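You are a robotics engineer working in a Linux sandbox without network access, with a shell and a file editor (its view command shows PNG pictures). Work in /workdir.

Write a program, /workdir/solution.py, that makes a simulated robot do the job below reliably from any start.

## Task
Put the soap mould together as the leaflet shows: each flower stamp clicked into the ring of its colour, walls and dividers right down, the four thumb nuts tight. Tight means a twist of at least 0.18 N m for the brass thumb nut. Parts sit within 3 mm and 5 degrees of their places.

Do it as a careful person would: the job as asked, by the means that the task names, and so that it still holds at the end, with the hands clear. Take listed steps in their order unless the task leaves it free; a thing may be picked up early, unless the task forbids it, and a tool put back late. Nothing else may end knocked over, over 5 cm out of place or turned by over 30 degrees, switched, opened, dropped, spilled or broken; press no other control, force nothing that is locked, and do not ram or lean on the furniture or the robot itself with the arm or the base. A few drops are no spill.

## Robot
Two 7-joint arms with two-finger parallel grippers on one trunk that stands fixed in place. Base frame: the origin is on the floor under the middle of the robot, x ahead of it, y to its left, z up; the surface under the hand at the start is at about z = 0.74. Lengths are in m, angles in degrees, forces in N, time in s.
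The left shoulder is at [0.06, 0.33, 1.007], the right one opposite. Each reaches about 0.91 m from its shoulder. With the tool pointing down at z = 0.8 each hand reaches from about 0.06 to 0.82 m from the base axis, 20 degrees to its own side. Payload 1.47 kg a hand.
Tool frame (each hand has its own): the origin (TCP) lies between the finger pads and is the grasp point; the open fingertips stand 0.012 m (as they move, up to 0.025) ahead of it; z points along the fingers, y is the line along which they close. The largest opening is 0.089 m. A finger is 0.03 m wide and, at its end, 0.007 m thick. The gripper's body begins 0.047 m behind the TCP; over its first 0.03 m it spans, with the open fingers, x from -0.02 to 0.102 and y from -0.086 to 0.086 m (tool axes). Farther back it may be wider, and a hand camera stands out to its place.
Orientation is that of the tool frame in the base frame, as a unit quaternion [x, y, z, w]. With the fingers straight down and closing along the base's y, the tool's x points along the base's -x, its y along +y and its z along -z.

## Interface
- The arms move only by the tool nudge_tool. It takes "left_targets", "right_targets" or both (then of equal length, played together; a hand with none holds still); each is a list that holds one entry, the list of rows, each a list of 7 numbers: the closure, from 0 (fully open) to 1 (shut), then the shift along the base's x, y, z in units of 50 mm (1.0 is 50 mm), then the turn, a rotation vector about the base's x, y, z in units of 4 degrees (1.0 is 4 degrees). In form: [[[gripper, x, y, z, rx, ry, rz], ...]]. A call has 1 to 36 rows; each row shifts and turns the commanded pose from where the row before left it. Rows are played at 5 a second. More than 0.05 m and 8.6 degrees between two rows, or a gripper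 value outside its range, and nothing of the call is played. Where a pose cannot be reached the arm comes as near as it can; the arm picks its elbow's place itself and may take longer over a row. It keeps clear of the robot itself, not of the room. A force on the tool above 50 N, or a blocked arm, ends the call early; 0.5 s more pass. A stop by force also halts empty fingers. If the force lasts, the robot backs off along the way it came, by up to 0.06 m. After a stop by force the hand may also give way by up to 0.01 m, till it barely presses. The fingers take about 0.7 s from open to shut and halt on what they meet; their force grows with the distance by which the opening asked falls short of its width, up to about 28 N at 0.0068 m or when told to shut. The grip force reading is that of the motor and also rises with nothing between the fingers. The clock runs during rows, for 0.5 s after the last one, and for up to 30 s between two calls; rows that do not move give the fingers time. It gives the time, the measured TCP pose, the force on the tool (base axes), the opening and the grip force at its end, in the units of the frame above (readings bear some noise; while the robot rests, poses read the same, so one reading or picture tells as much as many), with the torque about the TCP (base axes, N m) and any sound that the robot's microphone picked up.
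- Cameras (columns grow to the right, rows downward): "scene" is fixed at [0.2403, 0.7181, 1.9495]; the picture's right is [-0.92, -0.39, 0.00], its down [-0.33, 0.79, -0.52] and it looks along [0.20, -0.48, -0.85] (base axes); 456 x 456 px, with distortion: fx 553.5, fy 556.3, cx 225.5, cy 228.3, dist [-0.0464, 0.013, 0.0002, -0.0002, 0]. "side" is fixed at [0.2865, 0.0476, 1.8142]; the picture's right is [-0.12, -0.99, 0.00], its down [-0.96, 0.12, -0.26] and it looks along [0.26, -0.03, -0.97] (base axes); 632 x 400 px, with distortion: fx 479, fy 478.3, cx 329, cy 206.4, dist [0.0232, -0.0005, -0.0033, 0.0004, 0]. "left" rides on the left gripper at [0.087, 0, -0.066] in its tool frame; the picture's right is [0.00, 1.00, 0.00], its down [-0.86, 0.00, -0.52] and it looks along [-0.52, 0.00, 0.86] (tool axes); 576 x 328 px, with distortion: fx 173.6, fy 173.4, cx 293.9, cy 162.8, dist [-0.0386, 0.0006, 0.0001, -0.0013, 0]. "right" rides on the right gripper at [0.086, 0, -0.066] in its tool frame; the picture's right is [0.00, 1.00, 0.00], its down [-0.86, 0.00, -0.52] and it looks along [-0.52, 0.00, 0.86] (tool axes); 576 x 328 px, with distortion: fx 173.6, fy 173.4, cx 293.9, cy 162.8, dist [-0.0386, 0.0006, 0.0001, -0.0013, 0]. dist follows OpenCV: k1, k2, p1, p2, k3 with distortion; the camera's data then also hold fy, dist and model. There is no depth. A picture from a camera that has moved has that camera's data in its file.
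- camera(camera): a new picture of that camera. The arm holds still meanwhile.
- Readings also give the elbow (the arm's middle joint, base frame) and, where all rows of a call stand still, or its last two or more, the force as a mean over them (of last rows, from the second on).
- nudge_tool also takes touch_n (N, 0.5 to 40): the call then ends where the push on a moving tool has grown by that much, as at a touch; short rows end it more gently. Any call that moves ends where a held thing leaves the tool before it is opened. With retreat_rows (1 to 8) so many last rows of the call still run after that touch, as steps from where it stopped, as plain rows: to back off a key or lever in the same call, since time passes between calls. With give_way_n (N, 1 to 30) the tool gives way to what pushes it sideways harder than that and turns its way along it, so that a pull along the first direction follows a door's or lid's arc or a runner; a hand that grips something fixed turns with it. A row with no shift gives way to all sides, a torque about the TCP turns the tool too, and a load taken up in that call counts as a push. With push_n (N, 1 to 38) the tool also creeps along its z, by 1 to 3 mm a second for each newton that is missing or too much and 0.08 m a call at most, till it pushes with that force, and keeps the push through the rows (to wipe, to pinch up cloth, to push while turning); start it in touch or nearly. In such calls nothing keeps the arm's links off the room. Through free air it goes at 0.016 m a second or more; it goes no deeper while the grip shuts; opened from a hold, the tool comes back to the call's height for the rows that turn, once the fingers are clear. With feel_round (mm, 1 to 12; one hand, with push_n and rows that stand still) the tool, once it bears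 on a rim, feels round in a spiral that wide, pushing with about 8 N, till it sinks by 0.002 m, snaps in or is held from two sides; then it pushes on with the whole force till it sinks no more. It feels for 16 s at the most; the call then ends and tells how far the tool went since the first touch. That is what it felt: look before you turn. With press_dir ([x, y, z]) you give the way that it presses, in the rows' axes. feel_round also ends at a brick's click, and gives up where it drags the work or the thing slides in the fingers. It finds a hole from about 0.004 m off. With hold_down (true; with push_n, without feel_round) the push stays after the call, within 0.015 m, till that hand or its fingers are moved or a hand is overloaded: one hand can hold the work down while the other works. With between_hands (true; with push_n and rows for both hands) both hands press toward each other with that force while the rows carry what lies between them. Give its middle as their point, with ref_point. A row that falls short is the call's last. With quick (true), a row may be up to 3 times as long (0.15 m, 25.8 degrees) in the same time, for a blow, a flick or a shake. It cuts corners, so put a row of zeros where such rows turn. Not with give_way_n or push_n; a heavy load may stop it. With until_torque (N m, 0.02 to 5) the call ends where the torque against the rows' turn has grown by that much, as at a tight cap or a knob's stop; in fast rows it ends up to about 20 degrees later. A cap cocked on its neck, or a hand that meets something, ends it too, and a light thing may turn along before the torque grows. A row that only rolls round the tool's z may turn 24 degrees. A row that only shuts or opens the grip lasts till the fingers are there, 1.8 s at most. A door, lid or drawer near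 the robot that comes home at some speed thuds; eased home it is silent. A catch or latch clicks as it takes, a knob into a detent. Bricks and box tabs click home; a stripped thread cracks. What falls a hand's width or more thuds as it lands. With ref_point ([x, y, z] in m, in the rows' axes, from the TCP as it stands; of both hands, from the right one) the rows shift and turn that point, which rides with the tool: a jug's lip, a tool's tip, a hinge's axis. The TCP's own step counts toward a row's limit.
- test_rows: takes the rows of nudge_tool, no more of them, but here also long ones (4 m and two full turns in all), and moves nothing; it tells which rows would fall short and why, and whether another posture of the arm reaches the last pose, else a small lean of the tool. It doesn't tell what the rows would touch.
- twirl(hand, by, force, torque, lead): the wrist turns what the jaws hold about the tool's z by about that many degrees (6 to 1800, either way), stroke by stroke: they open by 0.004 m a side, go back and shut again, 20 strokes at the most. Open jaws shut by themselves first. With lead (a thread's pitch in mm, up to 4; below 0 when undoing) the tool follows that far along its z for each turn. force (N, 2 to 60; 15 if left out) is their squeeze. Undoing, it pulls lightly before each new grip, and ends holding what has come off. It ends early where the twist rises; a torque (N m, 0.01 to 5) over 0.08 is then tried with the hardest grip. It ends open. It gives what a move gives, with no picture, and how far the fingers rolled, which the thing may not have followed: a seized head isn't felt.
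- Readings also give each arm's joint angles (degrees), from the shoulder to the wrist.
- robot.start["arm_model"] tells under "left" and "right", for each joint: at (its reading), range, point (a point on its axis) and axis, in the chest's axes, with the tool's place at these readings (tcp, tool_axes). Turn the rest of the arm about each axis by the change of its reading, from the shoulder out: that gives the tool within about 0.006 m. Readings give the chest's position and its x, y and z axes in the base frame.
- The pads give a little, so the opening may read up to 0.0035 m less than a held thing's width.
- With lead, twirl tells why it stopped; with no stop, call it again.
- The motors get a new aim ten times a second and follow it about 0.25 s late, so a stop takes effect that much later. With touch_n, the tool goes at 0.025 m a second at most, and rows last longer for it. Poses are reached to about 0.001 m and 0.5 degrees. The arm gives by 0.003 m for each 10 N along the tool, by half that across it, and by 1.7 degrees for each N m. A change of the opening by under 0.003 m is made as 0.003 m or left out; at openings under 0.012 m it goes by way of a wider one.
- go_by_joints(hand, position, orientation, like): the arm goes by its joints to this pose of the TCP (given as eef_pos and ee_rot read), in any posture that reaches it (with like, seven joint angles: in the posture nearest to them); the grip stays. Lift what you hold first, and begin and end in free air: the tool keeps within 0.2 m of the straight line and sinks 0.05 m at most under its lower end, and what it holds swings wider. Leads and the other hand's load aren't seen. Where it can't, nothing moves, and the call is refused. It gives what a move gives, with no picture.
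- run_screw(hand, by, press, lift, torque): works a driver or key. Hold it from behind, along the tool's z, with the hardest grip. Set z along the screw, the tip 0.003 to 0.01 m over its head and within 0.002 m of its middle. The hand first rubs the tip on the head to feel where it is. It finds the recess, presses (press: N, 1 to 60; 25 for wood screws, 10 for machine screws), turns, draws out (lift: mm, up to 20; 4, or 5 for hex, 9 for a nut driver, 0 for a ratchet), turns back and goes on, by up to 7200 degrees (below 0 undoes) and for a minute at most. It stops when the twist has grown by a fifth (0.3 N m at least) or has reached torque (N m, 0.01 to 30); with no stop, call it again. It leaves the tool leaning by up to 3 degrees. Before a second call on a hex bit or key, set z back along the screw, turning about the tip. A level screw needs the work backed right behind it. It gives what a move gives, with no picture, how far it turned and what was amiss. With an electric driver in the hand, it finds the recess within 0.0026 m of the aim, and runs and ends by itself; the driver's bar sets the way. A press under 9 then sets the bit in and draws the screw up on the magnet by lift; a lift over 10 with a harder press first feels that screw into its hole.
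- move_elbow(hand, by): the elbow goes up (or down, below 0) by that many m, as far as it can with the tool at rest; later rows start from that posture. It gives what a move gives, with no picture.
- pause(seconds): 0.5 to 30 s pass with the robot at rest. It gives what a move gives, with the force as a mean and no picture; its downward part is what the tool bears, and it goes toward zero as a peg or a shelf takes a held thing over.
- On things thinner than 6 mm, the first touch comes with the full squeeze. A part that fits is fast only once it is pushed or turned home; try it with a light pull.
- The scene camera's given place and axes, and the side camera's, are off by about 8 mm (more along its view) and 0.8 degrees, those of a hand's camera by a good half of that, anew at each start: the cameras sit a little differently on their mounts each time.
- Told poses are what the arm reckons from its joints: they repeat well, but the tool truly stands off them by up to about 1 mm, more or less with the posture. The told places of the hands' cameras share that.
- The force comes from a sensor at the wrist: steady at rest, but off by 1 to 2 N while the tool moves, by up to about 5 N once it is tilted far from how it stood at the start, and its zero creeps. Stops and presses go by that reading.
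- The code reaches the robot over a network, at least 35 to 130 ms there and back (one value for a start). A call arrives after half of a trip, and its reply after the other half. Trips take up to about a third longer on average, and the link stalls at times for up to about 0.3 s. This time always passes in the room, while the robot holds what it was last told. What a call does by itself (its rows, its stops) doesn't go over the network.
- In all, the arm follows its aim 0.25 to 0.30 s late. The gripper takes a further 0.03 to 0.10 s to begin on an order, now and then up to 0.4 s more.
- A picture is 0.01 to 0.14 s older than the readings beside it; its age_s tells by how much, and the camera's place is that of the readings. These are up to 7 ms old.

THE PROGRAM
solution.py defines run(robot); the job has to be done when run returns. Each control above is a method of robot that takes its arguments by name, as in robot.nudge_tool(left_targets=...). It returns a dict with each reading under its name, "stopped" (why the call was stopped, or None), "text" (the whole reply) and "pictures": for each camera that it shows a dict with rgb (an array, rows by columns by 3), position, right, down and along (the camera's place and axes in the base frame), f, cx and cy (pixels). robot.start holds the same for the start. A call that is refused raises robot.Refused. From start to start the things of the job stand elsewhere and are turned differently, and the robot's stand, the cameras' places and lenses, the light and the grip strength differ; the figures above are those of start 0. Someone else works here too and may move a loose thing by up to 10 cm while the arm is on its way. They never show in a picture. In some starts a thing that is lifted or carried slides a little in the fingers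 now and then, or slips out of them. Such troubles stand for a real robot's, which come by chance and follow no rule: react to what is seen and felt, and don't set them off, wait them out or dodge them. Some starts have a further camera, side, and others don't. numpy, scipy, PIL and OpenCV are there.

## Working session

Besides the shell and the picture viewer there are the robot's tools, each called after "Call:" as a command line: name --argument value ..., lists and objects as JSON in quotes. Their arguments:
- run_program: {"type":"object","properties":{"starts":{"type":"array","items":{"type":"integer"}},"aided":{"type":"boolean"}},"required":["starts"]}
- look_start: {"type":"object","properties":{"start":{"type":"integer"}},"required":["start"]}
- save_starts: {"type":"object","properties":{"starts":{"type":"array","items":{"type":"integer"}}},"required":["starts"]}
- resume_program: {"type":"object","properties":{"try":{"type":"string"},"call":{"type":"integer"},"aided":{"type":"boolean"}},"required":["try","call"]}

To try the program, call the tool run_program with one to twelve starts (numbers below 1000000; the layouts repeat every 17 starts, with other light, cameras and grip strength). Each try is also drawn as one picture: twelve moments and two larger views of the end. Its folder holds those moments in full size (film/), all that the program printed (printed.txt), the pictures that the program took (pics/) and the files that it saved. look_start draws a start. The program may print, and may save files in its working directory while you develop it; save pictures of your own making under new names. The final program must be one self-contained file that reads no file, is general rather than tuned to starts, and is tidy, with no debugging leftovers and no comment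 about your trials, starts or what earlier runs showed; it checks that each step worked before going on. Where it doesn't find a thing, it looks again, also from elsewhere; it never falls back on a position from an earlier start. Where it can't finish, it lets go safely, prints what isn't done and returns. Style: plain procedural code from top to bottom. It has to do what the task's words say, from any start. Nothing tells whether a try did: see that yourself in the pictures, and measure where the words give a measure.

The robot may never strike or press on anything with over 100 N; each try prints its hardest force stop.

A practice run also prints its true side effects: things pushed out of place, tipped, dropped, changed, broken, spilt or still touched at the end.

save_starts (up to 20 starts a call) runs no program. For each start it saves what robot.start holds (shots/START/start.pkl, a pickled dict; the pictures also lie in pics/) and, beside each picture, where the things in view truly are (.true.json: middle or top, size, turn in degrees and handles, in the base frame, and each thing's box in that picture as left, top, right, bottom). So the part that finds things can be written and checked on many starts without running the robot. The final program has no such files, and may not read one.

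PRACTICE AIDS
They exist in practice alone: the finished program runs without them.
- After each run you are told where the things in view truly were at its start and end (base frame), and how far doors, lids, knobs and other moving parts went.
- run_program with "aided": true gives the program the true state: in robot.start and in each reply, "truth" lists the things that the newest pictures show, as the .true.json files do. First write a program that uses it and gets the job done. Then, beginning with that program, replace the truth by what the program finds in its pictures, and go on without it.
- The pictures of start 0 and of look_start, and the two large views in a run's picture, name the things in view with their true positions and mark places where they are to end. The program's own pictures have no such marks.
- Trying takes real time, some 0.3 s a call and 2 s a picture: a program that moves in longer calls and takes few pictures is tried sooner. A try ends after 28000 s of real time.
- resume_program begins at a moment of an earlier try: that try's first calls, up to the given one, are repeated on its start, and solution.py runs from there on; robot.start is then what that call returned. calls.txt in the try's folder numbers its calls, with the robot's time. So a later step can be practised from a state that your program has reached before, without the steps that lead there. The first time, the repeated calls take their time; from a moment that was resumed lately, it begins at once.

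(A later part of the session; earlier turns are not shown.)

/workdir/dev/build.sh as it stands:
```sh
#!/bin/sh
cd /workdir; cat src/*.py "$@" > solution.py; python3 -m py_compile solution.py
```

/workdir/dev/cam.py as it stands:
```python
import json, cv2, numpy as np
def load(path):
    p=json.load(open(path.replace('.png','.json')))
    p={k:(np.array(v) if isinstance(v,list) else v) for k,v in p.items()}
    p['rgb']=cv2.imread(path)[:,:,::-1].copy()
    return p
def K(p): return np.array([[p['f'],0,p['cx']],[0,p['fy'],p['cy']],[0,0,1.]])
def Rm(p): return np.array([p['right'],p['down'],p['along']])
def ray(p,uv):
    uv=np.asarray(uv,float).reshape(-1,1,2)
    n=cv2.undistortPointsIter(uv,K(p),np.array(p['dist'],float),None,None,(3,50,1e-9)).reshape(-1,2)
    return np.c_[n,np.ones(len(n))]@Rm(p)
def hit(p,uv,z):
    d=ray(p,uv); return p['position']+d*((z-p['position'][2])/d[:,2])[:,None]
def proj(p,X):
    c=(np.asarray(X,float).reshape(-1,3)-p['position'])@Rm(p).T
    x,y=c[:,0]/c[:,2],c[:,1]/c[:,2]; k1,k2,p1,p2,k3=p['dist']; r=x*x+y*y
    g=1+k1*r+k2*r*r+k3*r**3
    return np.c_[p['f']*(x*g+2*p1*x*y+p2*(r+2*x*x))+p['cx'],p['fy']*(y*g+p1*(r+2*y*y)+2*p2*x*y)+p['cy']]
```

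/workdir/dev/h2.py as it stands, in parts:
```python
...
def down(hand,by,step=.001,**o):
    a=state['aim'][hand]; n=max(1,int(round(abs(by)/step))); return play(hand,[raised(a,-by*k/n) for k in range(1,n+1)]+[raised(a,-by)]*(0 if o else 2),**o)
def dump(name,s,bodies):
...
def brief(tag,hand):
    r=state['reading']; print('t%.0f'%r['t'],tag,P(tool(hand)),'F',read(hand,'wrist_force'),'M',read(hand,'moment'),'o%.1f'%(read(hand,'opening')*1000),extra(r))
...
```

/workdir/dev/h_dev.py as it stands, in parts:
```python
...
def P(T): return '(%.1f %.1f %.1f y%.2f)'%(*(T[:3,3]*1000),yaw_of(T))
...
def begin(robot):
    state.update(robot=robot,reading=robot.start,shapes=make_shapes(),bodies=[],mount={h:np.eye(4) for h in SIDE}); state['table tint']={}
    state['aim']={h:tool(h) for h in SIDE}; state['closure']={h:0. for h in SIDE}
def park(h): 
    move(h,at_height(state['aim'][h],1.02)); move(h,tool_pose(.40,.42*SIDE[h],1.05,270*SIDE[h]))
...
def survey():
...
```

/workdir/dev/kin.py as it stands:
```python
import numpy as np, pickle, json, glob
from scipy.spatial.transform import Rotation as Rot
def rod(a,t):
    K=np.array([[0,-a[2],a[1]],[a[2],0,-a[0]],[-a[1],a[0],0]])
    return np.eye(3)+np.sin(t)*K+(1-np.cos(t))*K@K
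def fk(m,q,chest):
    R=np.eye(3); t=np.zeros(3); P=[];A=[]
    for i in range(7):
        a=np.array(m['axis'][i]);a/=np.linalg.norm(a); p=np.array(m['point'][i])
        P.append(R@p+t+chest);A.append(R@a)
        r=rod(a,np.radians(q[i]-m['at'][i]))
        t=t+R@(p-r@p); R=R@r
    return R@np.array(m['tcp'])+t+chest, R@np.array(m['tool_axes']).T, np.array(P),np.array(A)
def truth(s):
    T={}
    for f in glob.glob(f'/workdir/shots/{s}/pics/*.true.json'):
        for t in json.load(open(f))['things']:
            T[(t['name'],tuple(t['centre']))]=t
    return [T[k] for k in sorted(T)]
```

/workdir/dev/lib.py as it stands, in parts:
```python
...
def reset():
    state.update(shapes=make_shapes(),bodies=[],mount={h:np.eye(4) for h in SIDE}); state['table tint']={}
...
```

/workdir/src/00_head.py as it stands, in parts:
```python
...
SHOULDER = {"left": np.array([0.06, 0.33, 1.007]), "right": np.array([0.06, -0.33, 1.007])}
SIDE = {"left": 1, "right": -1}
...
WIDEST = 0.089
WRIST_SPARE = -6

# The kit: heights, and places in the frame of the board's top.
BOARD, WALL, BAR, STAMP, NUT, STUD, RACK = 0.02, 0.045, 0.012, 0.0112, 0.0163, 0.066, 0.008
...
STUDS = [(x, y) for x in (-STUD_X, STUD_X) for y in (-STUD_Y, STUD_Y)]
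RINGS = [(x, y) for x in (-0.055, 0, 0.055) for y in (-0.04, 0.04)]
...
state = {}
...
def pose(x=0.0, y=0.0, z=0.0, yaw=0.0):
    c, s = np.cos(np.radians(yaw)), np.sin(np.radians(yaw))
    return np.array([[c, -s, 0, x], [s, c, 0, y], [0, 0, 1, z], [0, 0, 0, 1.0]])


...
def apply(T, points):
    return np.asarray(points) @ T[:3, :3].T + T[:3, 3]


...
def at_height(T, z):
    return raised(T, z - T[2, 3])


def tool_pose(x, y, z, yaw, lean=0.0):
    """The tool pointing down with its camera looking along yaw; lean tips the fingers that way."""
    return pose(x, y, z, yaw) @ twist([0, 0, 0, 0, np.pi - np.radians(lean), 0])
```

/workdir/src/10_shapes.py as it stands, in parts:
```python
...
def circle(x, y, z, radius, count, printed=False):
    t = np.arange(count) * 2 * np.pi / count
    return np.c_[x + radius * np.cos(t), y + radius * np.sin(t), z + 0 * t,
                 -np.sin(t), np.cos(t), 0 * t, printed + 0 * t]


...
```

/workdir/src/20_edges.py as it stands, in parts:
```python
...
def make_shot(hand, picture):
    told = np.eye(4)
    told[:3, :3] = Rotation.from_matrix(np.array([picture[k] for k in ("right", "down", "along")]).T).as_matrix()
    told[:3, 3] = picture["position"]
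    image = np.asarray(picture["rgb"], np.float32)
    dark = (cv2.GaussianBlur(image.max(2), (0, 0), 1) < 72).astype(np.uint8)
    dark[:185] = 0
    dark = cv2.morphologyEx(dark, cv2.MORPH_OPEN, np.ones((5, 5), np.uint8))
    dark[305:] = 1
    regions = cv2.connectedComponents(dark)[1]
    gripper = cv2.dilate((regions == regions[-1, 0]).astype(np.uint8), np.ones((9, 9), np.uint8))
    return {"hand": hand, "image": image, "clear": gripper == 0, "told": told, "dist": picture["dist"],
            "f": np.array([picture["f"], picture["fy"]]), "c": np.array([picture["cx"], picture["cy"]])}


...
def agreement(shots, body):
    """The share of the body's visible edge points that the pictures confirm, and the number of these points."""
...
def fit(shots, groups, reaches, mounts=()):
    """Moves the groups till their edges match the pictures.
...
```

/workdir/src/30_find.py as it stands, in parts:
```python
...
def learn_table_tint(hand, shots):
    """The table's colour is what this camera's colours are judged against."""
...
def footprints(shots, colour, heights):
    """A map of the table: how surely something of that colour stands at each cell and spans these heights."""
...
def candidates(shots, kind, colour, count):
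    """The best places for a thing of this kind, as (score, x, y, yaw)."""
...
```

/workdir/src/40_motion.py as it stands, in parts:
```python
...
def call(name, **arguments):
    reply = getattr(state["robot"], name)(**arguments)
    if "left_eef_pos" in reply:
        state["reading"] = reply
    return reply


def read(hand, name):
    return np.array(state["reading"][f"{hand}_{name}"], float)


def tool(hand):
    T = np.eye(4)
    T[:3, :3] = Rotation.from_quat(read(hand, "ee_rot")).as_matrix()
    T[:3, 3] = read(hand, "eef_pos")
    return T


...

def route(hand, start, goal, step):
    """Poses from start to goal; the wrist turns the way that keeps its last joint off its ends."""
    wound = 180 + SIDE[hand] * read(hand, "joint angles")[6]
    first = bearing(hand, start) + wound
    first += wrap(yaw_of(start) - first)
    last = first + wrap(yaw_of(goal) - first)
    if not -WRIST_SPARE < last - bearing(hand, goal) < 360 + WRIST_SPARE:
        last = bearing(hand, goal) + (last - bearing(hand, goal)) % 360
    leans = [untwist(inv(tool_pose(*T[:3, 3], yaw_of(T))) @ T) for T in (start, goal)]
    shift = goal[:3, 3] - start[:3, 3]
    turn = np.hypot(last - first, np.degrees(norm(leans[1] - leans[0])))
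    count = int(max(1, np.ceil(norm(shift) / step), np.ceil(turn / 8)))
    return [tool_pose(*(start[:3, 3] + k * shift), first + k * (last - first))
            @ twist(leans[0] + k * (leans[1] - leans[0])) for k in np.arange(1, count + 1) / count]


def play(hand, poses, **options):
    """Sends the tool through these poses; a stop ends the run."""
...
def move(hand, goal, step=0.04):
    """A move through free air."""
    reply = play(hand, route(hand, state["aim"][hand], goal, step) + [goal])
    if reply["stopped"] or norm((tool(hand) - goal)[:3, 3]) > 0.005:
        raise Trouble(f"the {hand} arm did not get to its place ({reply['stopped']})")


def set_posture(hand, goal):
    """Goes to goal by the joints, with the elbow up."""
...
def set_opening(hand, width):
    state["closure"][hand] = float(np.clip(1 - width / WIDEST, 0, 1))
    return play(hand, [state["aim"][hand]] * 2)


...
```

View /workdir/dev/v.png

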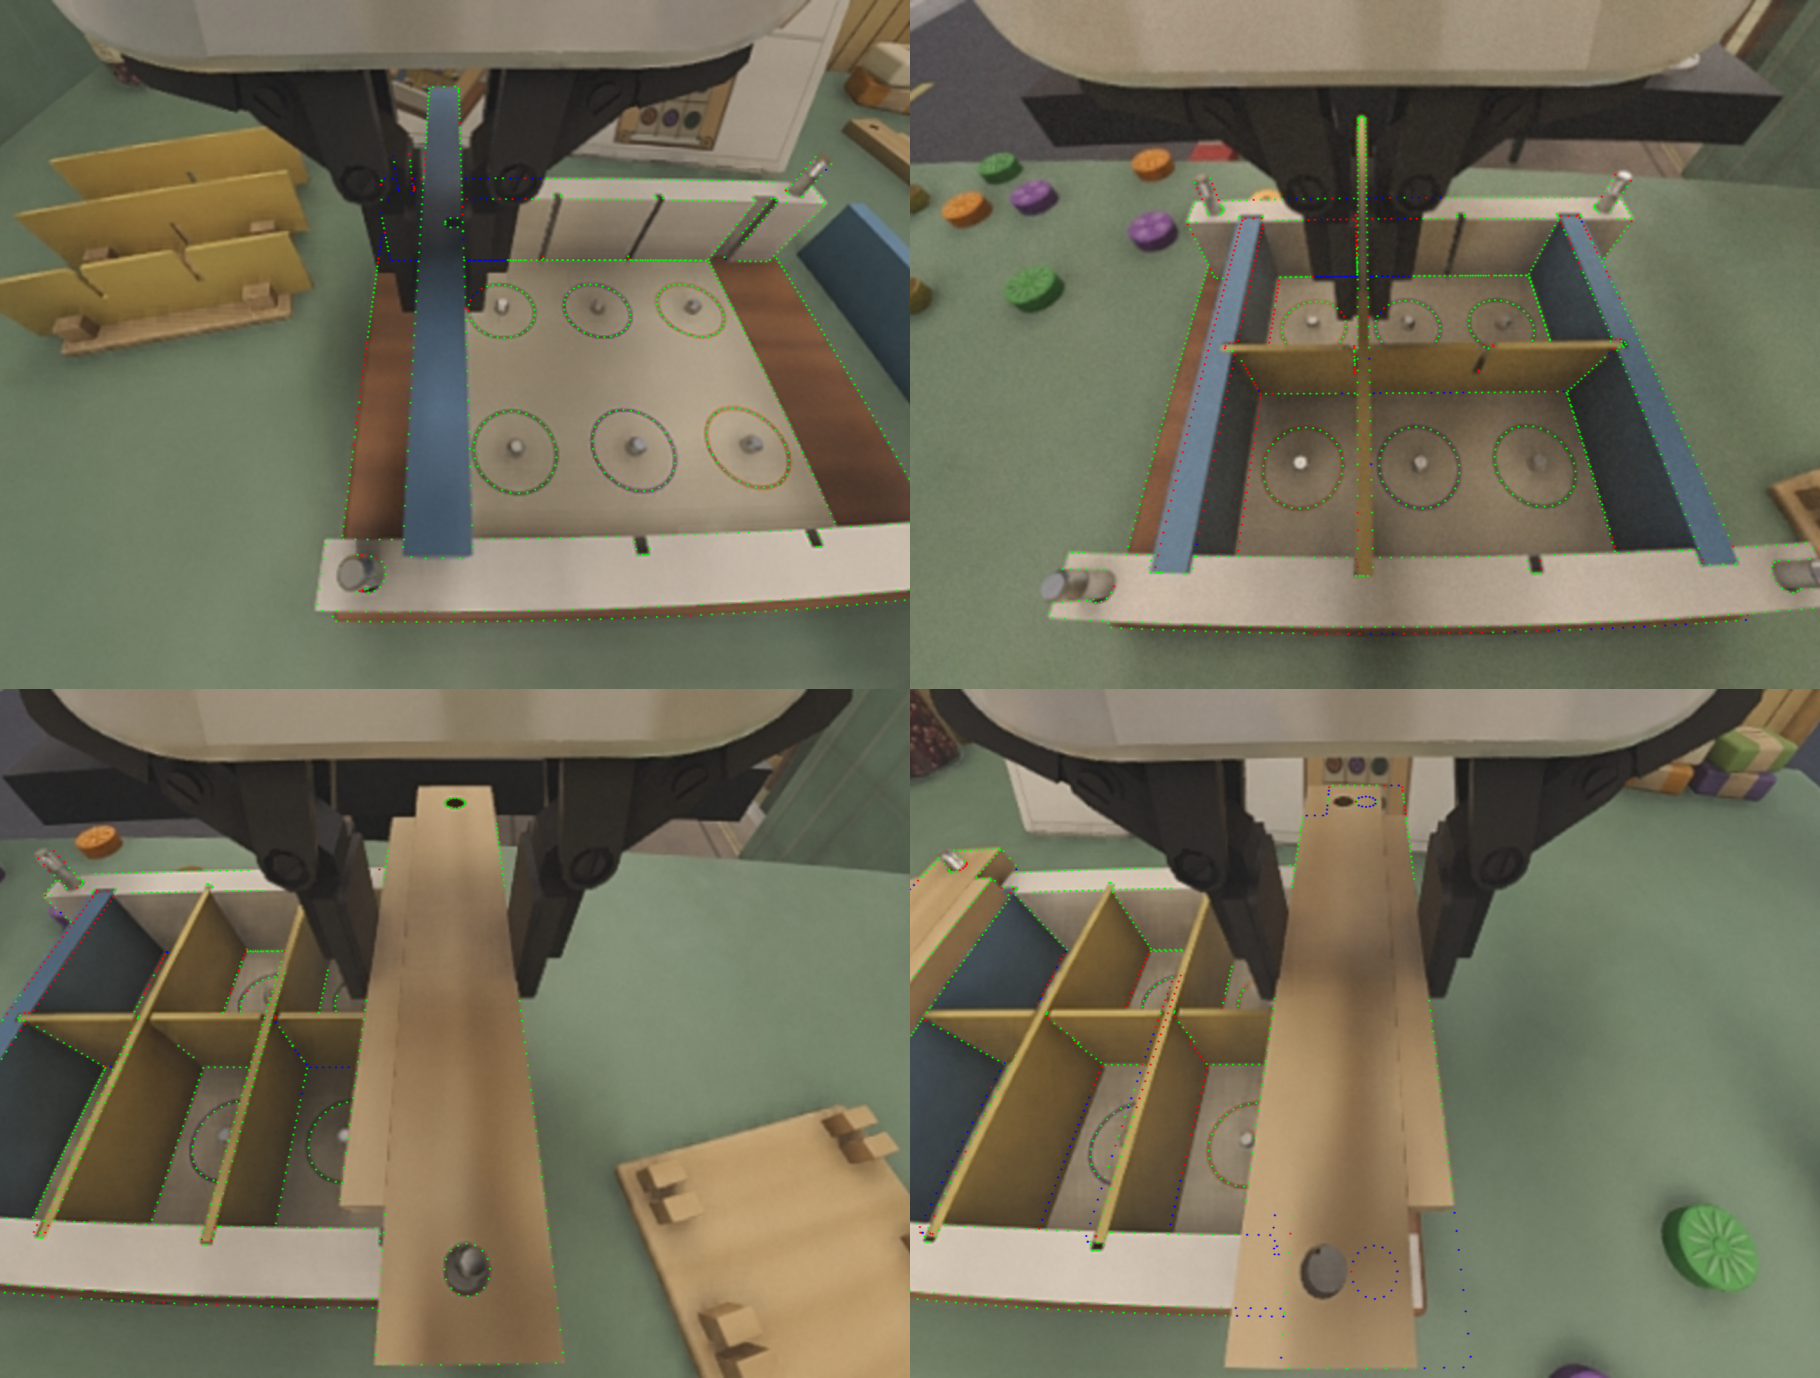

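Call:
resume_program --try "015_start11" --call 405

```text
start 11: the program crashed; ended at 884 s after 36 calls; force stops 0; side effects: mould nut is still touched; picture: runs/016_start11/film.png
truly, at the start (base frame, m): soap mould board middle [0.555, -0.018, 0.783], turned 90.0 degrees; long side wall middle [0.398, 0.283, 0.762], turned -78.0 degrees; blue end wall middle [0.58, -0.202, 0.762], turned -175.0 degrees; wooden clamp bar middle [0.746, -0.373, 0.746], turned 99.0 degrees; long side wall middle [0.514, 0.288, 0.762], turned -100.0 degrees; blue end wall middle [0.666, -0.279, 0.762], turned 0.0 degrees; wooden clamp bar middle [0.6, -0.519, 0.746], turned -116.0 degrees; long divider with two notches middle [0.604, 0.238, 0.77], turned -78.0 degrees; cross divider with one notch middle [0.66, 0.25, 0.77], turned -78.0 degrees; cross divider with one notch middle [0.717, 0.262, 0.77], turned -78.0 degrees; orange flower stamp middle [0.325, -0.237, 0.747], turned 71.0 degrees; orange flower stamp middle [0.38, -0.39, 0.747], turned -98.0 degrees; purple flower stamp middle [0.367, -0.332, 0.747], turned -82.0 degrees; purple flower stamp middle [0.414, -0.208, 0.747], turned 163.0 degrees; green flower stamp middle [0.32, -0.393, 0.747], turned 120.0 degrees; green flower stamp middle [0.472, -0.278, 0.747], turned -105.0 degrees
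truly, at the end (base frame, m): soap mould board middle [0.554, -0.018, 0.783], turned 91.0 degrees; long side wall middle [0.467, -0.018, 0.782], turned -90.0 degrees; blue end wall middle [0.556, -0.105, 0.782], turned 0.0 degrees; wooden clamp bar middle [0.553, 0.086, 0.811], turned 91.0 degrees; long side wall middle [0.642, -0.017, 0.782], turned 91.0 degrees; blue end wall middle [0.554, 0.07, 0.782], turned -179.0 degrees; wooden clamp bar middle [0.555, -0.1, 0.827], turned 126.0 degrees; long divider with two notches middle [0.555, -0.017, 0.782], turned -90.0 degrees; cross divider with one notch middle [0.556, -0.045, 0.783], turned 1.0 degrees; cross divider with one notch middle [0.555, 0.01, 0.783], turned 0.0 degrees; orange flower stamp middle [0.325, -0.237, 0.747], turned 71.0 degrees; orange flower stamp middle [0.38, -0.39, 0.747], turned -98.0 degrees; purple flower stamp middle [0.367, -0.332, 0.747], turned -82.0 degrees; purple flower stamp middle [0.414, -0.208, 0.747], turned 163.0 degrees; green flower stamp middle [0.32, -0.393, 0.747], turned 120.0 degrees; green flower stamp middle [0.472, -0.278, 0.747], turned -105.0 degrees
 hand): TOUCH
t699  +2 (466.4 90.4 856.0 y179.77) F [2.4 0.8 1.2] M [-0.01 -0.13  0.01] o26.5 
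t726 twirl (465.8 90.6 854.4 y179.89) F [-0.2  0.1 -0.4] M [-0.02 -0.04  0.  ] o40.5 fingers rolled: 360.0 / strokes: 4
{'stopped': None, 't': 726.3, 'fingers rolled': 360.0, 'strokes': 4}
t788 twirl (465.3 91.1 849.7 y39.15) F [-0.2  0.1  0. ] M [-0.03 -0.05  0.  ] o39.6 fingers rolled: 1040.0 / strokes: 7
{'stopped': None, 't': 787.7, 'fingers rolled': 1040.0, 'strokes': 7}
t848 twirl (465.2 90.7 845.8 y38.28) F [ 0.1  0.2 -0.1] M [-0.03 -0.01  0.  ] o40.5 fingers rolled: 900.0 / strokes: 6
{'stopped': None, 't': 848.1, 'fingers rolled': 900.0, 'strokes': 6}
t868 twirl (465.2 90.6 846.1 y-149.26) F [ 0.  -0.2 -0.3] M [ 0.03 -0.03  0.01] o39.6 fingers rolled: 1.0 / strokes: 2 / stopped: the twist at the wrist rose to the torque asked for
{'stopped': 'the twist at the wrist rose to the torque asked for', 't': 868.3, 'fingers rolled': 1.0, 'strokes': 2}
board (554.6 -16.3 760.7 y90.72) [ 0.97 70.  ]
  on board nut [-0.11 -0.03 -9.32 -0.05 -0.12 -0.02] [ 0.95 41.  ]
  pick fit [0.35 0.78 0.01 0.   0.   0.  ] [ 1. 41.]
t877   at grip (392.8 -118.9 768.4 y-179.77) aim- [-0.08  0.26 -0.61  0.34 -0.23  0.23] F [-0.1  0.2 -0.3] M [-0.03 -0.05  0.01] o49.6 g 0.2 | 
t878   shut (392.9 -118.9 768.5 y-179.77) aim- [-0.18  0.26 -0.51  0.34 -0.34  0.23] F [-0.4  0.6 -0.1] M [-0.09 -0.08  0.  ] o26.0 g 27.3 | 
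t880   lifted (392.4 -119.2 838.7 y-179.77) aim- [ 0.32 -0.04 -0.31  0.34 -0.23  0.23] F [-0.1  0.1 -1. ] M [-0.02 -0.04  0.01] o26.0 g 27.5 | 
t884 TRAVEL FAIL (621.2 76.6 959.8 y-179.54) aim- [ 0.  0. -0.  0. -0.  0.] F [-0.2  0.  -0.8] M [-0.02 -0.05  0.  ] o26.0 g 27.5 | right hand out of reach, approached as far as the arm can: row 14 (row 14: the arm is stretched; short by 0.025 m and 0.0 degrees)
Traceback (most recent call last):
  File "solution.py", line 637, in run
    travel(h,raised(tgt(),.008)@inv(b['held']),.96)
    ~~~~~~^^^^^^^^^^^^^^^^^^^^^^^^^^^^^^^^^^^^^^^^^
  File "solution.py", line 556, in travel
    if r['stopped'] or norm((tool(hand)-goal)[:3,3])>.005: say('TRAVEL FAIL',hand); raise Trouble('travel')
                                                                                    ^^^^^^^^^^^^^^^^^^^^^^^
<run_path>.Trouble: travel
```

```bash
cd /workdir; cat runs/016_start11/printed.txt | grep -v "at grip\|lifted\|up (\|^board\|shut" | sed 's/stopped in row.*TOUCH/TOUCH/; s/  */ /g' | cut -c1-700 | head -40
```

```text
 pick fit [ 0.43 0.21 0.14 -0. 0. 0. ] [ 1. 41.]
 in hand [-0.11 0.11 0.37 -0.07 -0.25 0. ] [ 1. 27.] others [ 1.19 -0.18 0.59 -0.38 0.29 -0.02][ 0.95 64. ]
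 err [ 0.39 -2.04 4.11 -0.07 -0.59 0. ]
 in hand [ 0.27 0.31 -0. -0.1 0.15 0. ] [ 1. 28.] others [ 0.06 -0.23 0.01 -0.04 0.02 0.05][ 0.91 57. ]
 err [-0.17 0.1 0.1 -0.29 0.02 -0. ]
goal (465.5 90.7 861.4 y179.88)
t697 down (466.3 90.4 856.9 y179.77) F [ 2.2 1.1 -1.2] M [ 0.01 -0.14 0.01] o26.5 TOUCH
t699 +2 (466.4 90.4 856.0 y179.77) F [2.4 0.8 1.2] M [-0.01 -0.13 0.01] o26.5 
t726 twirl (465.8 90.6 854.4 y179.89) F [-0.2 0.1 -0.4] M [-0.02 -0.04 0. ] o40.5 fingers rolled: 360.0 / strokes: 4
{'stopped': None, 't': 726.3, 'fingers rolled': 360.0, 'strokes': 4}
t788 twirl (465.3 91.1 849.7 y39.15) F [-0.2 0.1 0. ] M [-0.03 -0.05 0. ] o39.6 fingers rolled: 1040.0 / strokes: 7
{'stopped': None, 't': 787.7, 'fingers rolled': 1040.0, 'strokes': 7}
t848 twirl (465.2 90.7 845.8 y38.28) F [ 0.1 0.2 -0.1] M [-0.03 -0.01 0. ] o40.5 fingers rolled: 900.0 / strokes: 6
{'stopped': None, 't': 848.1, 'fingers rolled': 900.0, 'strokes': 6}
t868 twirl (465.2 90.6 846.1 y-149.26) F [ 0. -0.2 -0.3] M [ 0.03 -0.03 0.01] o39.6 fingers rolled: 1.0 / strokes: 2 / stopped: the twist at the wrist rose to the torque asked for
{'stopped': 'the twist at the wrist rose to the torque asked for', 't': 868.3, 'fingers rolled': 1.0, 'strokes': 2}
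 on board nut [-0.11 -0.03 -9.32 -0.05 -0.12 -0.02] [ 0.95 41. ]
 pick fit [0.35 0.78 0.01 0. 0. 0. ] [ 1. 41.]
t884 TRAVEL FAIL (621.2 76.6 959.8 y-179.54) aim- [ 0. 0. -0. 0. -0. 0.] F [-0.2 0. -0.8] M [-0.02 -0.05 0. ] o26.0 g 27.5 | right hand out of reach, approached as far as the arm can: row 14 (row 14: the arm is stretched; short by 0.025 m and 0.0 degrees)
Traceback (most recent call last):
 File "solution.py", line 637, in run
 travel(h,raised(tgt(),.008)@inv(b['held']),.96)
 ~~~~~~^^^^^^^^^^^^^^^^^^^^^^^^^^^^^^^^^^^^^^^^^
 File "solution.py", line 556, in travel
 if r['stopped'] or norm((tool(hand)-goal)[:3,3])>.005: say('TRAVEL FAIL',hand); raise Trouble('travel')
 ^^^^^^^^^^^^^^^^^^^^^^^
<run_path>.Trouble: travel
```

```bash
cd /workdir && python3 - <<'E'
s=open('src/20_edges.py').read()
a=s.index('    dark = (cv2.Gauss'); b=s.index('    return {"hand"')
s=s[:a]+'''    smooth = cv2.GaussianBlur(image, (0, 0), 1)
    dark = ((smooth.max(2) < 80) & (np.ptp(smooth, axis=2) < 22)).astype(np.uint8)
    dark[:185] = 0
    regions = cv2.connectedComponents(cv2.morphologyEx(dark, cv2.MORPH_OPEN, np.ones((5, 5), np.uint8)))[1]
    gripper = np.isin(regions, regions[275:]) & (regions > 0)
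    gripper[296:] = True
    gripper = cv2.dilate(gripper.astype(np.uint8), np.ones((9, 9), np.uint8))
'''+s[b:]
open('src/20_edges.py','w').write(s)
s=open('src/40_motion.py').read()
s=s.replace('''def route(hand,''','''def stretch(hand, T):
    """How far from the shoulder the wrist's middle is with the tool at T."""
    out = apply(T, [0, 0, -0.247]) - SHOULDER[hand]
    along = out @ T[:3, 2]
    return np.hypot(along, norm(out - along * T[:3, 2]) - 0.076)


def drawn_in(hand, T):
    """T, shifted toward the shoulder as far as the arm's reach demands."""
    inward = (SHOULDER[hand] - T[:3, 3])[:2]
    while stretch(hand, T) > REACH:
        T = pose(*(0.002 * inward / norm(inward))) @ T
    return T


def route(hand,''')
open('src/40_motion.py','w').write(s)
s=open('src/00_head.py').read()
s=s.replace('WRIST_SPARE = -6\n','WRIST_SPARE = -6\nREACH = 0.644\n')
open('src/00_head.py','w').write(s)
E
cat > dev/t6.py <<'E'
def run(robot):
    begin(robot); shots=[]; raw=[]
    def lk(h):
        p=call('camera',camera=h)['pictures'][h]; raw.append((h,p)); return make_shot(h,p)
    for h,s in SIDE.items(): set_posture(h,tool_pose(.42,.42*s,1.03,270*s))
    for h,s in SIDE.items():
        for (x,y,z,yaw) in ((.54,.42,1.02,270),(.56,.13,1.02,270),(.60,.12,1.0,180),(.66,.38,1.0,180),(.50,.36,1.0,150)):
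            move(h,tool_pose(x,y*s,z,yaw*s)); shots.append(lk(h))
        park(h)
    for h in SIDE: learn_table_tint(h,[q for q in shots if q['hand']==h])
    c=candidates(shots,'board','brown',1); b=dict(kind='board',pose=pose(c[0][1],c[0][2],.76,c[0][3])); state['bodies']=[b]; state['board']=b
    fit(shots,[([b],(20,20,.01,.01,.01,5))],(10,10,7,5,3,2,2),['left','right'])
    x,y=b['pose'][:2,3]; B=b['pose']
    h='left' if y>0 else 'right'; s=SIDE[h]
    d=np.array([-1.,0]); ok=[]
    for r in np.arange(.04,.1,.005):
        q=apply(inv(B),[x-r,y,.76])[:2]; ok.append((min(norm(q-np.array(RINGS+STUDS),axis=1)),r))
    r=max(ok)[1]; T=tool_pose(x-r,y,.795,270*s); print('board',P(B),'r',r,'stretch',stretch(h,T))
    set_opening(h,0.003); move(h,drawn_in(h,at_height(T,1.0))); move(h,drawn_in(h,at_height(T,.89))); move(h,T,.02)
    down(h,.016,touch_n=3); brief('touch',h)
    a=state['aim'][h]; play(h,[a]*5+[pose(-.005*k)@a for k in range(1,17)]+[pose(-.08)@a]*2,push_n=20); brief('drag',h)
    down(h,-.11,.02); sh=lk(h); moved=tool(h)[:3,3]-a[:3,3]
    c=candidates([sh],'board','brown',1)[0]; b['pose']=pose(c[1],c[2],.76,c[3]); fit([sh],[([b],(20,20,.01,.01,.01,5))],(6,4,3,2)); print('board',P(b['pose']),np.array(agreement([sh],b)))
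    park(h); pickle.dump((raw,None),open('survey.pkl','wb'))
E
dev/build.sh dev/h_dev.py dev/h2.py dev/t6.py
```

```text
(no output)
```

Call:
run_program --starts '[26,27,30,31,32,33]'

```text
start 26: the program crashed; ended at 72 s after 35 calls; force stops 0; side effects: none; picture: runs/017_start26/film.png
truly, at the start (base frame, m): soap mould board middle [0.648, 0.005, 0.783], turned -163.0 degrees; long side wall middle [0.429, 0.329, 0.762], turned -76.0 degrees; blue end wall middle [0.723, -0.21, 0.762], turned 3.0 degrees; wooden clamp bar middle [0.656, -0.328, 0.746], turned -83.0 degrees; long side wall middle [0.527, 0.328, 0.762], turned -75.0 degrees; blue end wall middle [0.637, -0.265, 0.762], turned -4.0 degrees; wooden clamp bar middle [0.603, -0.485, 0.746], turned -155.0 degrees; long divider with two notches middle [0.637, 0.267, 0.77], turned -77.0 degrees; cross divider with one notch middle [0.693, 0.28, 0.77], turned -77.0 degrees; cross divider with one notch middle [0.75, 0.292, 0.77], turned -77.0 degrees; orange flower stamp middle [0.435, -0.089, 0.747], turned 74.0 degrees; orange flower stamp middle [0.486, -0.347, 0.747], turned 17.0 degrees; purple flower stamp middle [0.418, -0.236, 0.747], turned -122.0 degrees; purple flower stamp middle [0.433, -0.172, 0.747], turned 23.0 degrees; green flower stamp middle [0.472, -0.408, 0.747], turned -131.0 degrees; green flower stamp middle [0.55, -0.206, 0.747], turned -70.0 degrees
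truly, at the end (base frame, m): soap mould board middle [0.648, 0.005, 0.783], turned -163.0 degrees; long side wall middle [0.429, 0.329, 0.762], turned -76.0 degrees; blue end wall middle [0.723, -0.21, 0.762], turned 3.0 degrees; wooden clamp bar middle [0.656, -0.328, 0.746], turned -83.0 degrees; long side wall middle [0.527, 0.328, 0.762], turned -75.0 degrees; blue end wall middle [0.637, -0.265, 0.762], turned -4.0 degrees; wooden clamp bar middle [0.603, -0.485, 0.746], turned -155.0 degrees; long divider with two notches middle [0.637, 0.267, 0.77], turned -77.0 degrees; cross divider with one notch middle [0.693, 0.28, 0.77], turned -77.0 degrees; cross divider with one notch middle [0.75, 0.292, 0.77], turned -77.0 degrees; orange flower stamp middle [0.435, -0.089, 0.747], turned 74.0 degrees; orange flower stamp middle [0.486, -0.347, 0.747], turned 17.0 degrees; purple flower stamp middle [0.418, -0.236, 0.747], turned -122.0 degrees; purple flower stamp middle [0.433, -0.172, 0.747], turned 23.0 degrees; green flower stamp middle [0.472, -0.408, 0.747], turned -131.0 degrees; green flower stamp middle [0.55, -0.206, 0.747], turned -70.0 degrees
board (647.0 4.5 760.0 y16.89) r 0.09499999999999997 stretch 0.5151578150431361
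t60 touch (551.5 4.7 784.7 y-89.84) F [0.1 0.3 0.2] M [-0.03  0.02  0.01] o3.6 stopped in row 12 (left hand): TOUCH
t66 drag (473.4 3.5 764.6 y-89.60) F [-4.   6.7 21.9] M [0.22 0.16 0.  ] o3.6 
board (648.4 5.3 760.0 y16.88) [  0.95 721.  ]
Traceback (most recent call last):
  File "solution.py", line 668, in run
    park(h); pickle.dump((raw,None),open('survey.pkl','wb'))
    ~~~~^^^
  File "solution.py", line 535, in park
    move(h,at_height(state['aim'][h],1.02)); move(h,tool_pose(.40,.42*SIDE[h],1.05,270*SIDE[h]))
    ~~~~^^^^^^^^^^^^^^^^^^^^^^^^^^^^^^^^^^^
  File "solution.py", line 491, in move
    raise Trouble(f"the {hand} arm did not get to its place ({reply['stopped']})")
<run_path>.Trouble: the left arm did not get to its place (None)

start 27: the program crashed; ended at 69 s after 35 calls; force stops 0; side effects: none; picture: runs/017_start27/film.png
truly, at the start (base frame, m): soap mould board middle [0.636, 0.097, 0.783], turned -114.0 degrees; long side wall middle [0.413, 0.462, 0.762], turned -92.0 degrees; blue end wall middle [0.634, -0.09, 0.762], turned 0.0 degrees; wooden clamp bar middle [0.665, -0.268, 0.746], turned 95.0 degrees; long side wall middle [0.479, 0.416, 0.762], turned -93.0 degrees; blue end wall middle [0.657, -0.169, 0.762], turned 19.0 degrees; wooden clamp bar middle [0.712, -0.4, 0.746], turned 74.0 degrees; long divider with two notches middle [0.54, 0.392, 0.77], turned -83.0 degrees; cross divider with one notch middle [0.597, 0.399, 0.77], turned -83.0 degrees; cross divider with one notch middle [0.655, 0.407, 0.77], turned -83.0 degrees; orange flower stamp middle [0.408, -0.103, 0.747], turned -177.0 degrees; orange flower stamp middle [0.517, -0.268, 0.747], turned -124.0 degrees; purple flower stamp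 middle [0.417, -0.168, 0.747], turned -93.0 degrees; purple flower stamp middle [0.487, -0.1, 0.747], turned -91.0 degrees; green flower stamp middle [0.374, -0.234, 0.747], turned 14.0 degrees; green flower stamp middle [0.517, -0.173, 0.747], turned 55.0 degrees
truly, at the end (base frame, m): soap mould board middle [0.636, 0.097, 0.783], turned -114.0 degrees; long side wall middle [0.413, 0.462, 0.762], turned -92.0 degrees; blue end wall middle [0.634, -0.09, 0.762], turned 0.0 degrees; wooden clamp bar middle [0.665, -0.268, 0.746], turned 95.0 degrees; long side wall middle [0.479, 0.416, 0.762], turned -93.0 degrees; blue end wall middle [0.657, -0.169, 0.762], turned 19.0 degrees; wooden clamp bar middle [0.712, -0.4, 0.746], turned 74.0 degrees; long divider with two notches middle [0.54, 0.392, 0.77], turned -83.0 degrees; cross divider with one notch middle [0.597, 0.399, 0.77], turned -83.0 degrees; cross divider with one notch middle [0.655, 0.407, 0.77], turned -83.0 degrees; orange flower stamp middle [0.408, -0.103, 0.747], turned -177.0 degrees; orange flower stamp middle [0.517, -0.268, 0.747], turned -124.0 degrees; purple flower stamp middle [0.417, -0.168, 0.747], turned -93.0 degrees; purple flower stamp middle [0.487, -0.1, 0.747], turned -91.0 degrees; green flower stamp middle [0.374, -0.234, 0.747], turned 14.0 degrees; green flower stamp middle [0.517, -0.173, 0.747], turned 55.0 degrees
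board (635.5 96.8 760.0 y66.44) r 0.09499999999999997 stretch 0.45946151234037735
t58 touch (539.5 96.6 784.7 y-90.00) F [-0.6 -0.3  0.3] M [ 0.05 -0.08  0.  ] o4.1 stopped in row 12 (left hand): TOUCH
t63 drag (469.1 95.7 764.6 y-89.84) F [ 6.8  3.1 22.2] M [ 0.17 -0.32 -0.08] o3.6 
board (636.1 96.7 760.0 y66.48) [  0.9 688. ]
Traceback (most recent call last):
  File "solution.py", line 668, in run
    park(h); pickle.dump((raw,None),open('survey.pkl','wb'))
    ~~~~^^^
  File "solution.py", line 535, in park
    move(h,at_height(state['aim'][h],1.02)); move(h,tool_pose(.40,.42*SIDE[h],1.05,270*SIDE[h]))
    ~~~~^^^^^^^^^^^^^^^^^^^^^^^^^^^^^^^^^^^
  File "solution.py", line 491, in move
    raise Trouble(f"the {hand} arm did not get to its place ({reply['stopped']})")
<run_path>.Trouble: the left arm did not get to its place (None)

start 30: the program crashed; ended at 74 s after 35 calls; force stops 0; side effects: none; picture: runs/017_start30/film.png
truly, at the start (base frame, m): soap mould board middle [0.615, 0.012, 0.783], turned 3.0 degrees; long side wall middle [0.393, 0.302, 0.762], turned -86.0 degrees; blue end wall middle [0.662, -0.178, 0.762], turned -18.0 degrees; wooden clamp bar middle [0.75, -0.506, 0.746], turned -73.0 degrees; long side wall middle [0.49, 0.257, 0.762], turned -71.0 degrees; blue end wall middle [0.671, -0.246, 0.762], turned -3.0 degrees; wooden clamp bar middle [0.764, -0.36, 0.746], turned -78.0 degrees; long divider with two notches middle [0.623, 0.244, 0.77], turned -53.0 degrees; cross divider with one notch middle [0.669, 0.279, 0.77], turned -53.0 degrees; cross divider with one notch middle [0.716, 0.313, 0.77], turned -53.0 degrees; orange flower stamp middle [0.541, -0.277, 0.747], turned 52.0 degrees; orange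 flower stamp middle [0.614, -0.316, 0.747], turned -21.0 degrees; purple flower stamp middle [0.512, -0.373, 0.747], turned -20.0 degrees; purple flower stamp middle [0.541, -0.178, 0.747], turned 143.0 degrees; green flower stamp middle [0.448, -0.365, 0.747], turned -106.0 degrees; green flower stamp middle [0.432, -0.275, 0.747], turned -89.0 degrees
truly, at the end (base frame, m): soap mould board middle [0.615, 0.012, 0.783], turned 3.0 degrees; long side wall middle [0.393, 0.302, 0.762], turned -86.0 degrees; blue end wall middle [0.662, -0.178, 0.762], turned -18.0 degrees; wooden clamp bar middle [0.75, -0.506, 0.746], turned -73.0 degrees; long side wall middle [0.49, 0.257, 0.762], turned -71.0 degrees; blue end wall middle [0.671, -0.246, 0.762], turned -3.0 degrees; wooden clamp bar middle [0.764, -0.36, 0.746], turned -78.0 degrees; long divider with two notches middle [0.623, 0.244, 0.77], turned -53.0 degrees; cross divider with one notch middle [0.669, 0.279, 0.77], turned -53.0 degrees; cross divider with one notch middle [0.716, 0.313, 0.77], turned -53.0 degrees; orange flower stamp middle [0.541, -0.277, 0.747], turned 52.0 degrees; orange flower stamp middle [0.614, -0.316, 0.747], turned -21.0 degrees; purple flower stamp middle [0.512, -0.373, 0.747], turned -20.0 degrees; purple flower stamp middle [0.541, -0.178, 0.747], turned 143.0 degrees; green flower stamp middle [0.448, -0.365, 0.747], turned -106.0 degrees; green flower stamp middle [0.432, -0.275, 0.747], turned -89.0 degrees
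board (614.2 12.9 760.0 y2.89) r 0.09499999999999997 stretch 0.48333725943870365
t62 touch (518.9 13.2 784.6 y-89.84) F [0.1 0.3 0.4] M [-0.01  0.01  0.01] o3.6 stopped in row 13 (left hand): TOUCH
t67 drag (448.8 13.2 764.4 y-89.51) F [ 9.8  4.4 19.5] M [ 0.2  -0.26 -0.11] o4.0 
board (613.7 12.5 760.0 y2.89) [  0.86 749.  ]
Traceback (most recent call last):
  File "solution.py", line 668, in run
    park(h); pickle.dump((raw,None),open('survey.pkl','wb'))
    ~~~~^^^
  File "solution.py", line 535, in park
    move(h,at_height(state['aim'][h],1.02)); move(h,tool_pose(.40,.42*SIDE[h],1.05,270*SIDE[h]))
    ~~~~^^^^^^^^^^^^^^^^^^^^^^^^^^^^^^^^^^^
  File "solution.py", line 491, in move
    raise Trouble(f"the {hand} arm did not get to its place ({reply['stopped']})")
<run_path>.Trouble: the left arm did not get to its place (None)

start 31: the program crashed; ended at 70 s after 35 calls; force stops 0; side effects: none; picture: runs/017_start31/film.png
truly, at the start (base frame, m): soap mould board middle [0.709, -0.039, 0.783], turned -87.0 degrees; long side wall middle [0.465, 0.2, 0.762], turned -95.0 degrees; blue end wall middle [0.741, -0.267, 0.762], turned -7.0 degrees; wooden clamp bar middle [0.766, -0.404, 0.746], turned -89.0 degrees; long side wall middle [0.537, 0.241, 0.762], turned -96.0 degrees; blue end wall middle [0.743, -0.21, 0.762], turned 5.0 degrees; wooden clamp bar middle [0.749, -0.55, 0.746], turned 108.0 degrees; long divider with two notches middle [0.646, 0.274, 0.77], turned -84.0 degrees; cross divider with one notch middle [0.704, 0.28, 0.77], turned -84.0 degrees; cross divider with one notch middle [0.762, 0.286, 0.77], turned -84.0 degrees; orange flower stamp middle [0.496, -0.125, 0.747], turned -87.0 degrees; orange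 flower stamp middle [0.616, -0.301, 0.747], turned -82.0 degrees; purple flower stamp middle [0.458, -0.349, 0.747], turned -106.0 degrees; purple flower stamp middle [0.488, -0.247, 0.747], turned -119.0 degrees; green flower stamp middle [0.518, -0.402, 0.747], turned -126.0 degrees; green flower stamp middle [0.579, -0.23, 0.747], turned -98.0 degrees
truly, at the end (base frame, m): soap mould board middle [0.709, -0.039, 0.783], turned -87.0 degrees; long side wall middle [0.465, 0.2, 0.762], turned -95.0 degrees; blue end wall middle [0.741, -0.267, 0.762], turned -7.0 degrees; wooden clamp bar middle [0.766, -0.404, 0.746], turned -89.0 degrees; long side wall middle [0.537, 0.241, 0.762], turned -96.0 degrees; blue end wall middle [0.743, -0.21, 0.762], turned 5.0 degrees; wooden clamp bar middle [0.749, -0.55, 0.746], turned 108.0 degrees; long divider with two notches middle [0.646, 0.274, 0.77], turned -84.0 degrees; cross divider with one notch middle [0.704, 0.28, 0.77], turned -84.0 degrees; cross divider with one notch middle [0.762, 0.286, 0.77], turned -84.0 degrees; orange flower stamp middle [0.496, -0.125, 0.747], turned -87.0 degrees; orange flower stamp middle [0.616, -0.301, 0.747], turned -82.0 degrees; purple flower stamp middle [0.458, -0.349, 0.747], turned -106.0 degrees; purple flower stamp middle [0.488, -0.247, 0.747], turned -119.0 degrees; green flower stamp middle [0.518, -0.402, 0.747], turned -126.0 degrees; green flower stamp middle [0.579, -0.23, 0.747], turned -98.0 degrees
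board (709.4 -37.1 760.0 y92.92) r 0.09499999999999997 stretch 0.5521091767482877
t59 touch (613.9 -37.0 784.9 y90.16) F [-0.3  0.   0.7] M [-0.01 -0.02  0.  ] o3.6 stopped in row 13 (right hand): TOUCH
t65 drag (543.0 -36.5 764.5 y89.83) F [ 3.5 -5.4 25.4] M [-0.3   0.01  0.18] o0.0 
board (708.0 -36.5 760.0 y92.74) [  0.84 768.  ]
Traceback (most recent call last):
  File "solution.py", line 668, in run
    park(h); pickle.dump((raw,None),open('survey.pkl','wb'))
    ~~~~^^^
  File "solution.py", line 535, in park
    move(h,at_height(state['aim'][h],1.02)); move(h,tool_pose(.40,.42*SIDE[h],1.05,270*SIDE[h]))
    ~~~~^^^^^^^^^^^^^^^^^^^^^^^^^^^^^^^^^^^
  File "solution.py", line 491, in move
    raise Trouble(f"the {hand} arm did not get to its place ({reply['stopped']})")
<run_path>.Trouble: the right arm did not get to its place (None)

start 32: the program crashed; ended at 73 s after 35 calls; force stops 0; side effects: none; picture: runs/017_start32/film.png
truly, at the start (base frame, m): soap mould board middle [0.6, 0.02, 0.783], turned 78.0 degrees; long side wall middle [0.378, 0.29, 0.762], turned 100.0 degrees; blue end wall middle [0.63, -0.173, 0.762], turned 4.0 degrees; wooden clamp bar middle [0.691, -0.312, 0.746], turned -87.0 degrees; long side wall middle [0.461, 0.316, 0.762], turned -80.0 degrees; blue end wall middle [0.667, -0.227, 0.762], turned 14.0 degrees; wooden clamp bar middle [0.688, -0.466, 0.746], turned -93.0 degrees; long divider with two notches middle [0.523, 0.354, 0.77], turned -74.0 degrees; cross divider with one notch middle [0.579, 0.37, 0.77], turned -74.0 degrees; cross divider with one notch middle [0.635, 0.385, 0.77], turned -74.0 degrees; orange flower stamp middle [0.406, -0.119, 0.747], turned 135.0 degrees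; orange flower stamp middle [0.545, -0.31, 0.747], turned -92.0 degrees; purple flower stamp middle [0.41, -0.206, 0.747], turned 53.0 degrees; purple flower stamp middle [0.474, -0.186, 0.747], turned -75.0 degrees; green flower stamp middle [0.45, -0.312, 0.747], turned -79.0 degrees; green flower stamp middle [0.537, -0.234, 0.747], turned 116.0 degrees
truly, at the end (base frame, m): soap mould board middle [0.6, 0.02, 0.783], turned 78.0 degrees; long side wall middle [0.378, 0.29, 0.762], turned 100.0 degrees; blue end wall middle [0.63, -0.173, 0.762], turned 4.0 degrees; wooden clamp bar middle [0.691, -0.312, 0.746], turned -87.0 degrees; long side wall middle [0.461, 0.316, 0.762], turned -80.0 degrees; blue end wall middle [0.667, -0.227, 0.762], turned 14.0 degrees; wooden clamp bar middle [0.688, -0.466, 0.746], turned -93.0 degrees; long divider with two notches middle [0.523, 0.354, 0.77], turned -74.0 degrees; cross divider with one notch middle [0.579, 0.37, 0.77], turned -74.0 degrees; cross divider with one notch middle [0.635, 0.385, 0.77], turned -74.0 degrees; orange flower stamp middle [0.406, -0.119, 0.747], turned 135.0 degrees; orange flower stamp middle [0.545, -0.31, 0.747], turned -92.0 degrees; purple flower stamp middle [0.41, -0.206, 0.747], turned 53.0 degrees; purple flower stamp middle [0.474, -0.186, 0.747], turned -75.0 degrees; green flower stamp middle [0.45, -0.312, 0.747], turned -79.0 degrees; green flower stamp middle [0.537, -0.234, 0.747], turned 116.0 degrees
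board (600.9 20.1 760.0 y77.74) r 0.09499999999999997 stretch 0.4683198249242124
t62 touch (505.0 19.3 784.7 y-90.16) F [-0.3 -0.1  0.5] M [ 0.03 -0.01 -0.01] o3.2 stopped in row 13 (left hand): TOUCH
t67 drag (431.2 18.7 764.3 y-90.00) F [ 1.8  5.  23.5] M [ 0.15 -0.01 -0.11] o0.0 
board (601.8 20.5 760.0 y77.67) [  0.89 699.  ]
Traceback (most recent call last):
  File "solution.py", line 668, in run
    park(h); pickle.dump((raw,None),open('survey.pkl','wb'))
    ~~~~^^^
  File "solution.py", line 535, in park
    move(h,at_height(state['aim'][h],1.02)); move(h,tool_pose(.40,.42*SIDE[h],1.05,270*SIDE[h]))
    ~~~~^^^^^^^^^^^^^^^^^^^^^^^^^^^^^^^^^^^
  File "solution.py", line 491, in move
    raise Trouble(f"the {hand} arm did not get to its place ({reply['stopped']})")
<run_path>.Trouble: the left arm did not get to its place (None)

start 33: the program crashed; ended at 70 s after 35 calls; force stops 0; side effects: none; picture: runs/017_start33/film.png
truly, at the start (base frame, m): soap mould board middle [0.735, 0.109, 0.783], turned 175.0 degrees; long side wall middle [0.465, 0.439, 0.762], turned -64.0 degrees; blue end wall middle [0.718, -0.076, 0.762], turned 17.0 degrees; wooden clamp bar middle [0.87, -0.23, 0.746], turned 102.0 degrees; long side wall middle [0.553, 0.403, 0.762], turned 94.0 degrees; blue end wall middle [0.786, -0.148, 0.762], turned 9.0 degrees; wooden clamp bar middle [0.796, -0.373, 0.746], turned -113.0 degrees; long divider with two notches middle [0.636, 0.462, 0.77], turned -106.0 degrees; cross divider with one notch middle [0.692, 0.446, 0.77], turned -106.0 degrees; cross divider with one notch middle [0.747, 0.43, 0.77], turned -106.0 degrees; orange flower stamp middle [0.49, -0.078, 0.747], turned -84.0 degrees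; orange flower stamp middle [0.666, -0.27, 0.747], turned -126.0 degrees; purple flower stamp middle [0.595, -0.25, 0.747], turned -86.0 degrees; purple flower stamp middle [0.525, -0.017, 0.747], turned -5.0 degrees; green flower stamp middle [0.522, -0.236, 0.747], turned -149.0 degrees; green flower stamp middle [0.64, -0.179, 0.747], turned 129.0 degrees
truly, at the end (base frame, m): soap mould board middle [0.735, 0.109, 0.783], turned 175.0 degrees; long side wall middle [0.465, 0.439, 0.762], turned -64.0 degrees; blue end wall middle [0.718, -0.076, 0.762], turned 17.0 degrees; wooden clamp bar middle [0.87, -0.23, 0.746], turned 102.0 degrees; long side wall middle [0.553, 0.403, 0.762], turned 94.0 degrees; blue end wall middle [0.786, -0.148, 0.762], turned 9.0 degrees; wooden clamp bar middle [0.796, -0.373, 0.746], turned -113.0 degrees; long divider with two notches middle [0.636, 0.462, 0.77], turned -106.0 degrees; cross divider with one notch middle [0.692, 0.446, 0.77], turned -106.0 degrees; cross divider with one notch middle [0.747, 0.43, 0.77], turned -106.0 degrees; orange flower stamp middle [0.49, -0.078, 0.747], turned -84.0 degrees; orange flower stamp middle [0.666, -0.27, 0.747], turned -126.0 degrees; purple flower stamp middle [0.595, -0.25, 0.747], turned -86.0 degrees; purple flower stamp middle [0.525, -0.017, 0.747], turned -5.0 degrees; green flower stamp middle [0.522, -0.236, 0.747], turned -149.0 degrees; green flower stamp middle [0.64, -0.179, 0.747], turned 129.0 degrees
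board (735.2 107.0 760.0 y174.40) r 0.09499999999999997 stretch 0.5466912361978001
t58 touch (639.6 106.2 784.6 y-90.16) F [ 0.1 -0.4  0.8] M [0.1  0.04 0.  ] o2.0 stopped in row 13 (left hand): TOUCH
t64 drag (566.7 105.9 764.4 y-89.84) F [ 3.2  2.5 21.6] M [ 0.13 -0.07 -0.04] o3.3 
board (736.2 106.7 760.0 y174.42) [  0.92 760.  ]
Traceback (most recent call last):
  File "solution.py", line 668, in run
    park(h); pickle.dump((raw,None),open('survey.pkl','wb'))
    ~~~~^^^
  File "solution.py", line 535, in park
    move(h,at_height(state['aim'][h],1.02)); move(h,tool_pose(.40,.42*SIDE[h],1.05,270*SIDE[h]))
    ~~~~^^^^^^^^^^^^^^^^^^^^^^^^^^^^^^^^^^^
  File "solution.py", line 491, in move
    raise Trouble(f"the {hand} arm did not get to its place ({reply['stopped']})")
<run_path>.Trouble: the left arm did not get to its place (None)
```

```bash
cd /workdir && cat >> dev/lib.py <<'E'
from cam import load
def survey_shots(s):
    f=glob.glob(f'/workdir/runs/008_start{s}/survey.pkl')
    if f: return [make_shot(h,p) for h,p in pickle.load(open(f[0],'rb'))[0]]
    fs=[f for f in sorted(glob.glob(f'/workdir/runs/017_start{s}/pics/*.png')) if '/000_' not in f][:10]
    return [make_shot('left' if 'left' in f else 'right',load(f)) for f in fs]
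STARTS=list(range(17,28))+[30,31,32,33]
def calibrated(s):
    reset(); shots=survey_shots(s)
    for h in SIDE: learn_table_tint(h,[q for q in shots if q['hand']==h])
    c=candidates(shots,'board','brown',1); b=dict(kind='board',pose=pose(c[0][1],c[0][2],.76,c[0][3])); state['bodies']=[b]; state['board']=b
    fit(shots,[([b],(20,20,.01,.01,.01,5))],(10,10,7,5,3,2,2),['left','right'])
    return shots
E
cat > dev/t_maps.py <<'E'
from lib import *
ims=[]
for s in (19,21,23,26,31,33):
    shots=calibrated(s); t=footprints(shots,'table',[.74]); y=footprints(shots,'yellow',[.746,.754])
    im=np.dstack([0*t,t*150+y*100,y*255]).clip(0,255).astype(np.uint8)
    for sc,x,yy,a in candidates(shots,'nut','yellow',5): cv2.circle(im,(int((x-.15)/.002),int((yy+.8)/.002)),12,(255,255,255))
    ims.append(np.ascontiguousarray(im.transpose(1,0,2)[::-1,::-1]))
cv2.imwrite('v.png',np.vstack([np.hstack(ims[i:i+2]) for i in(0,2,4)]))
E
cd dev && python3 t_maps.py
```

```text
(no output)
```

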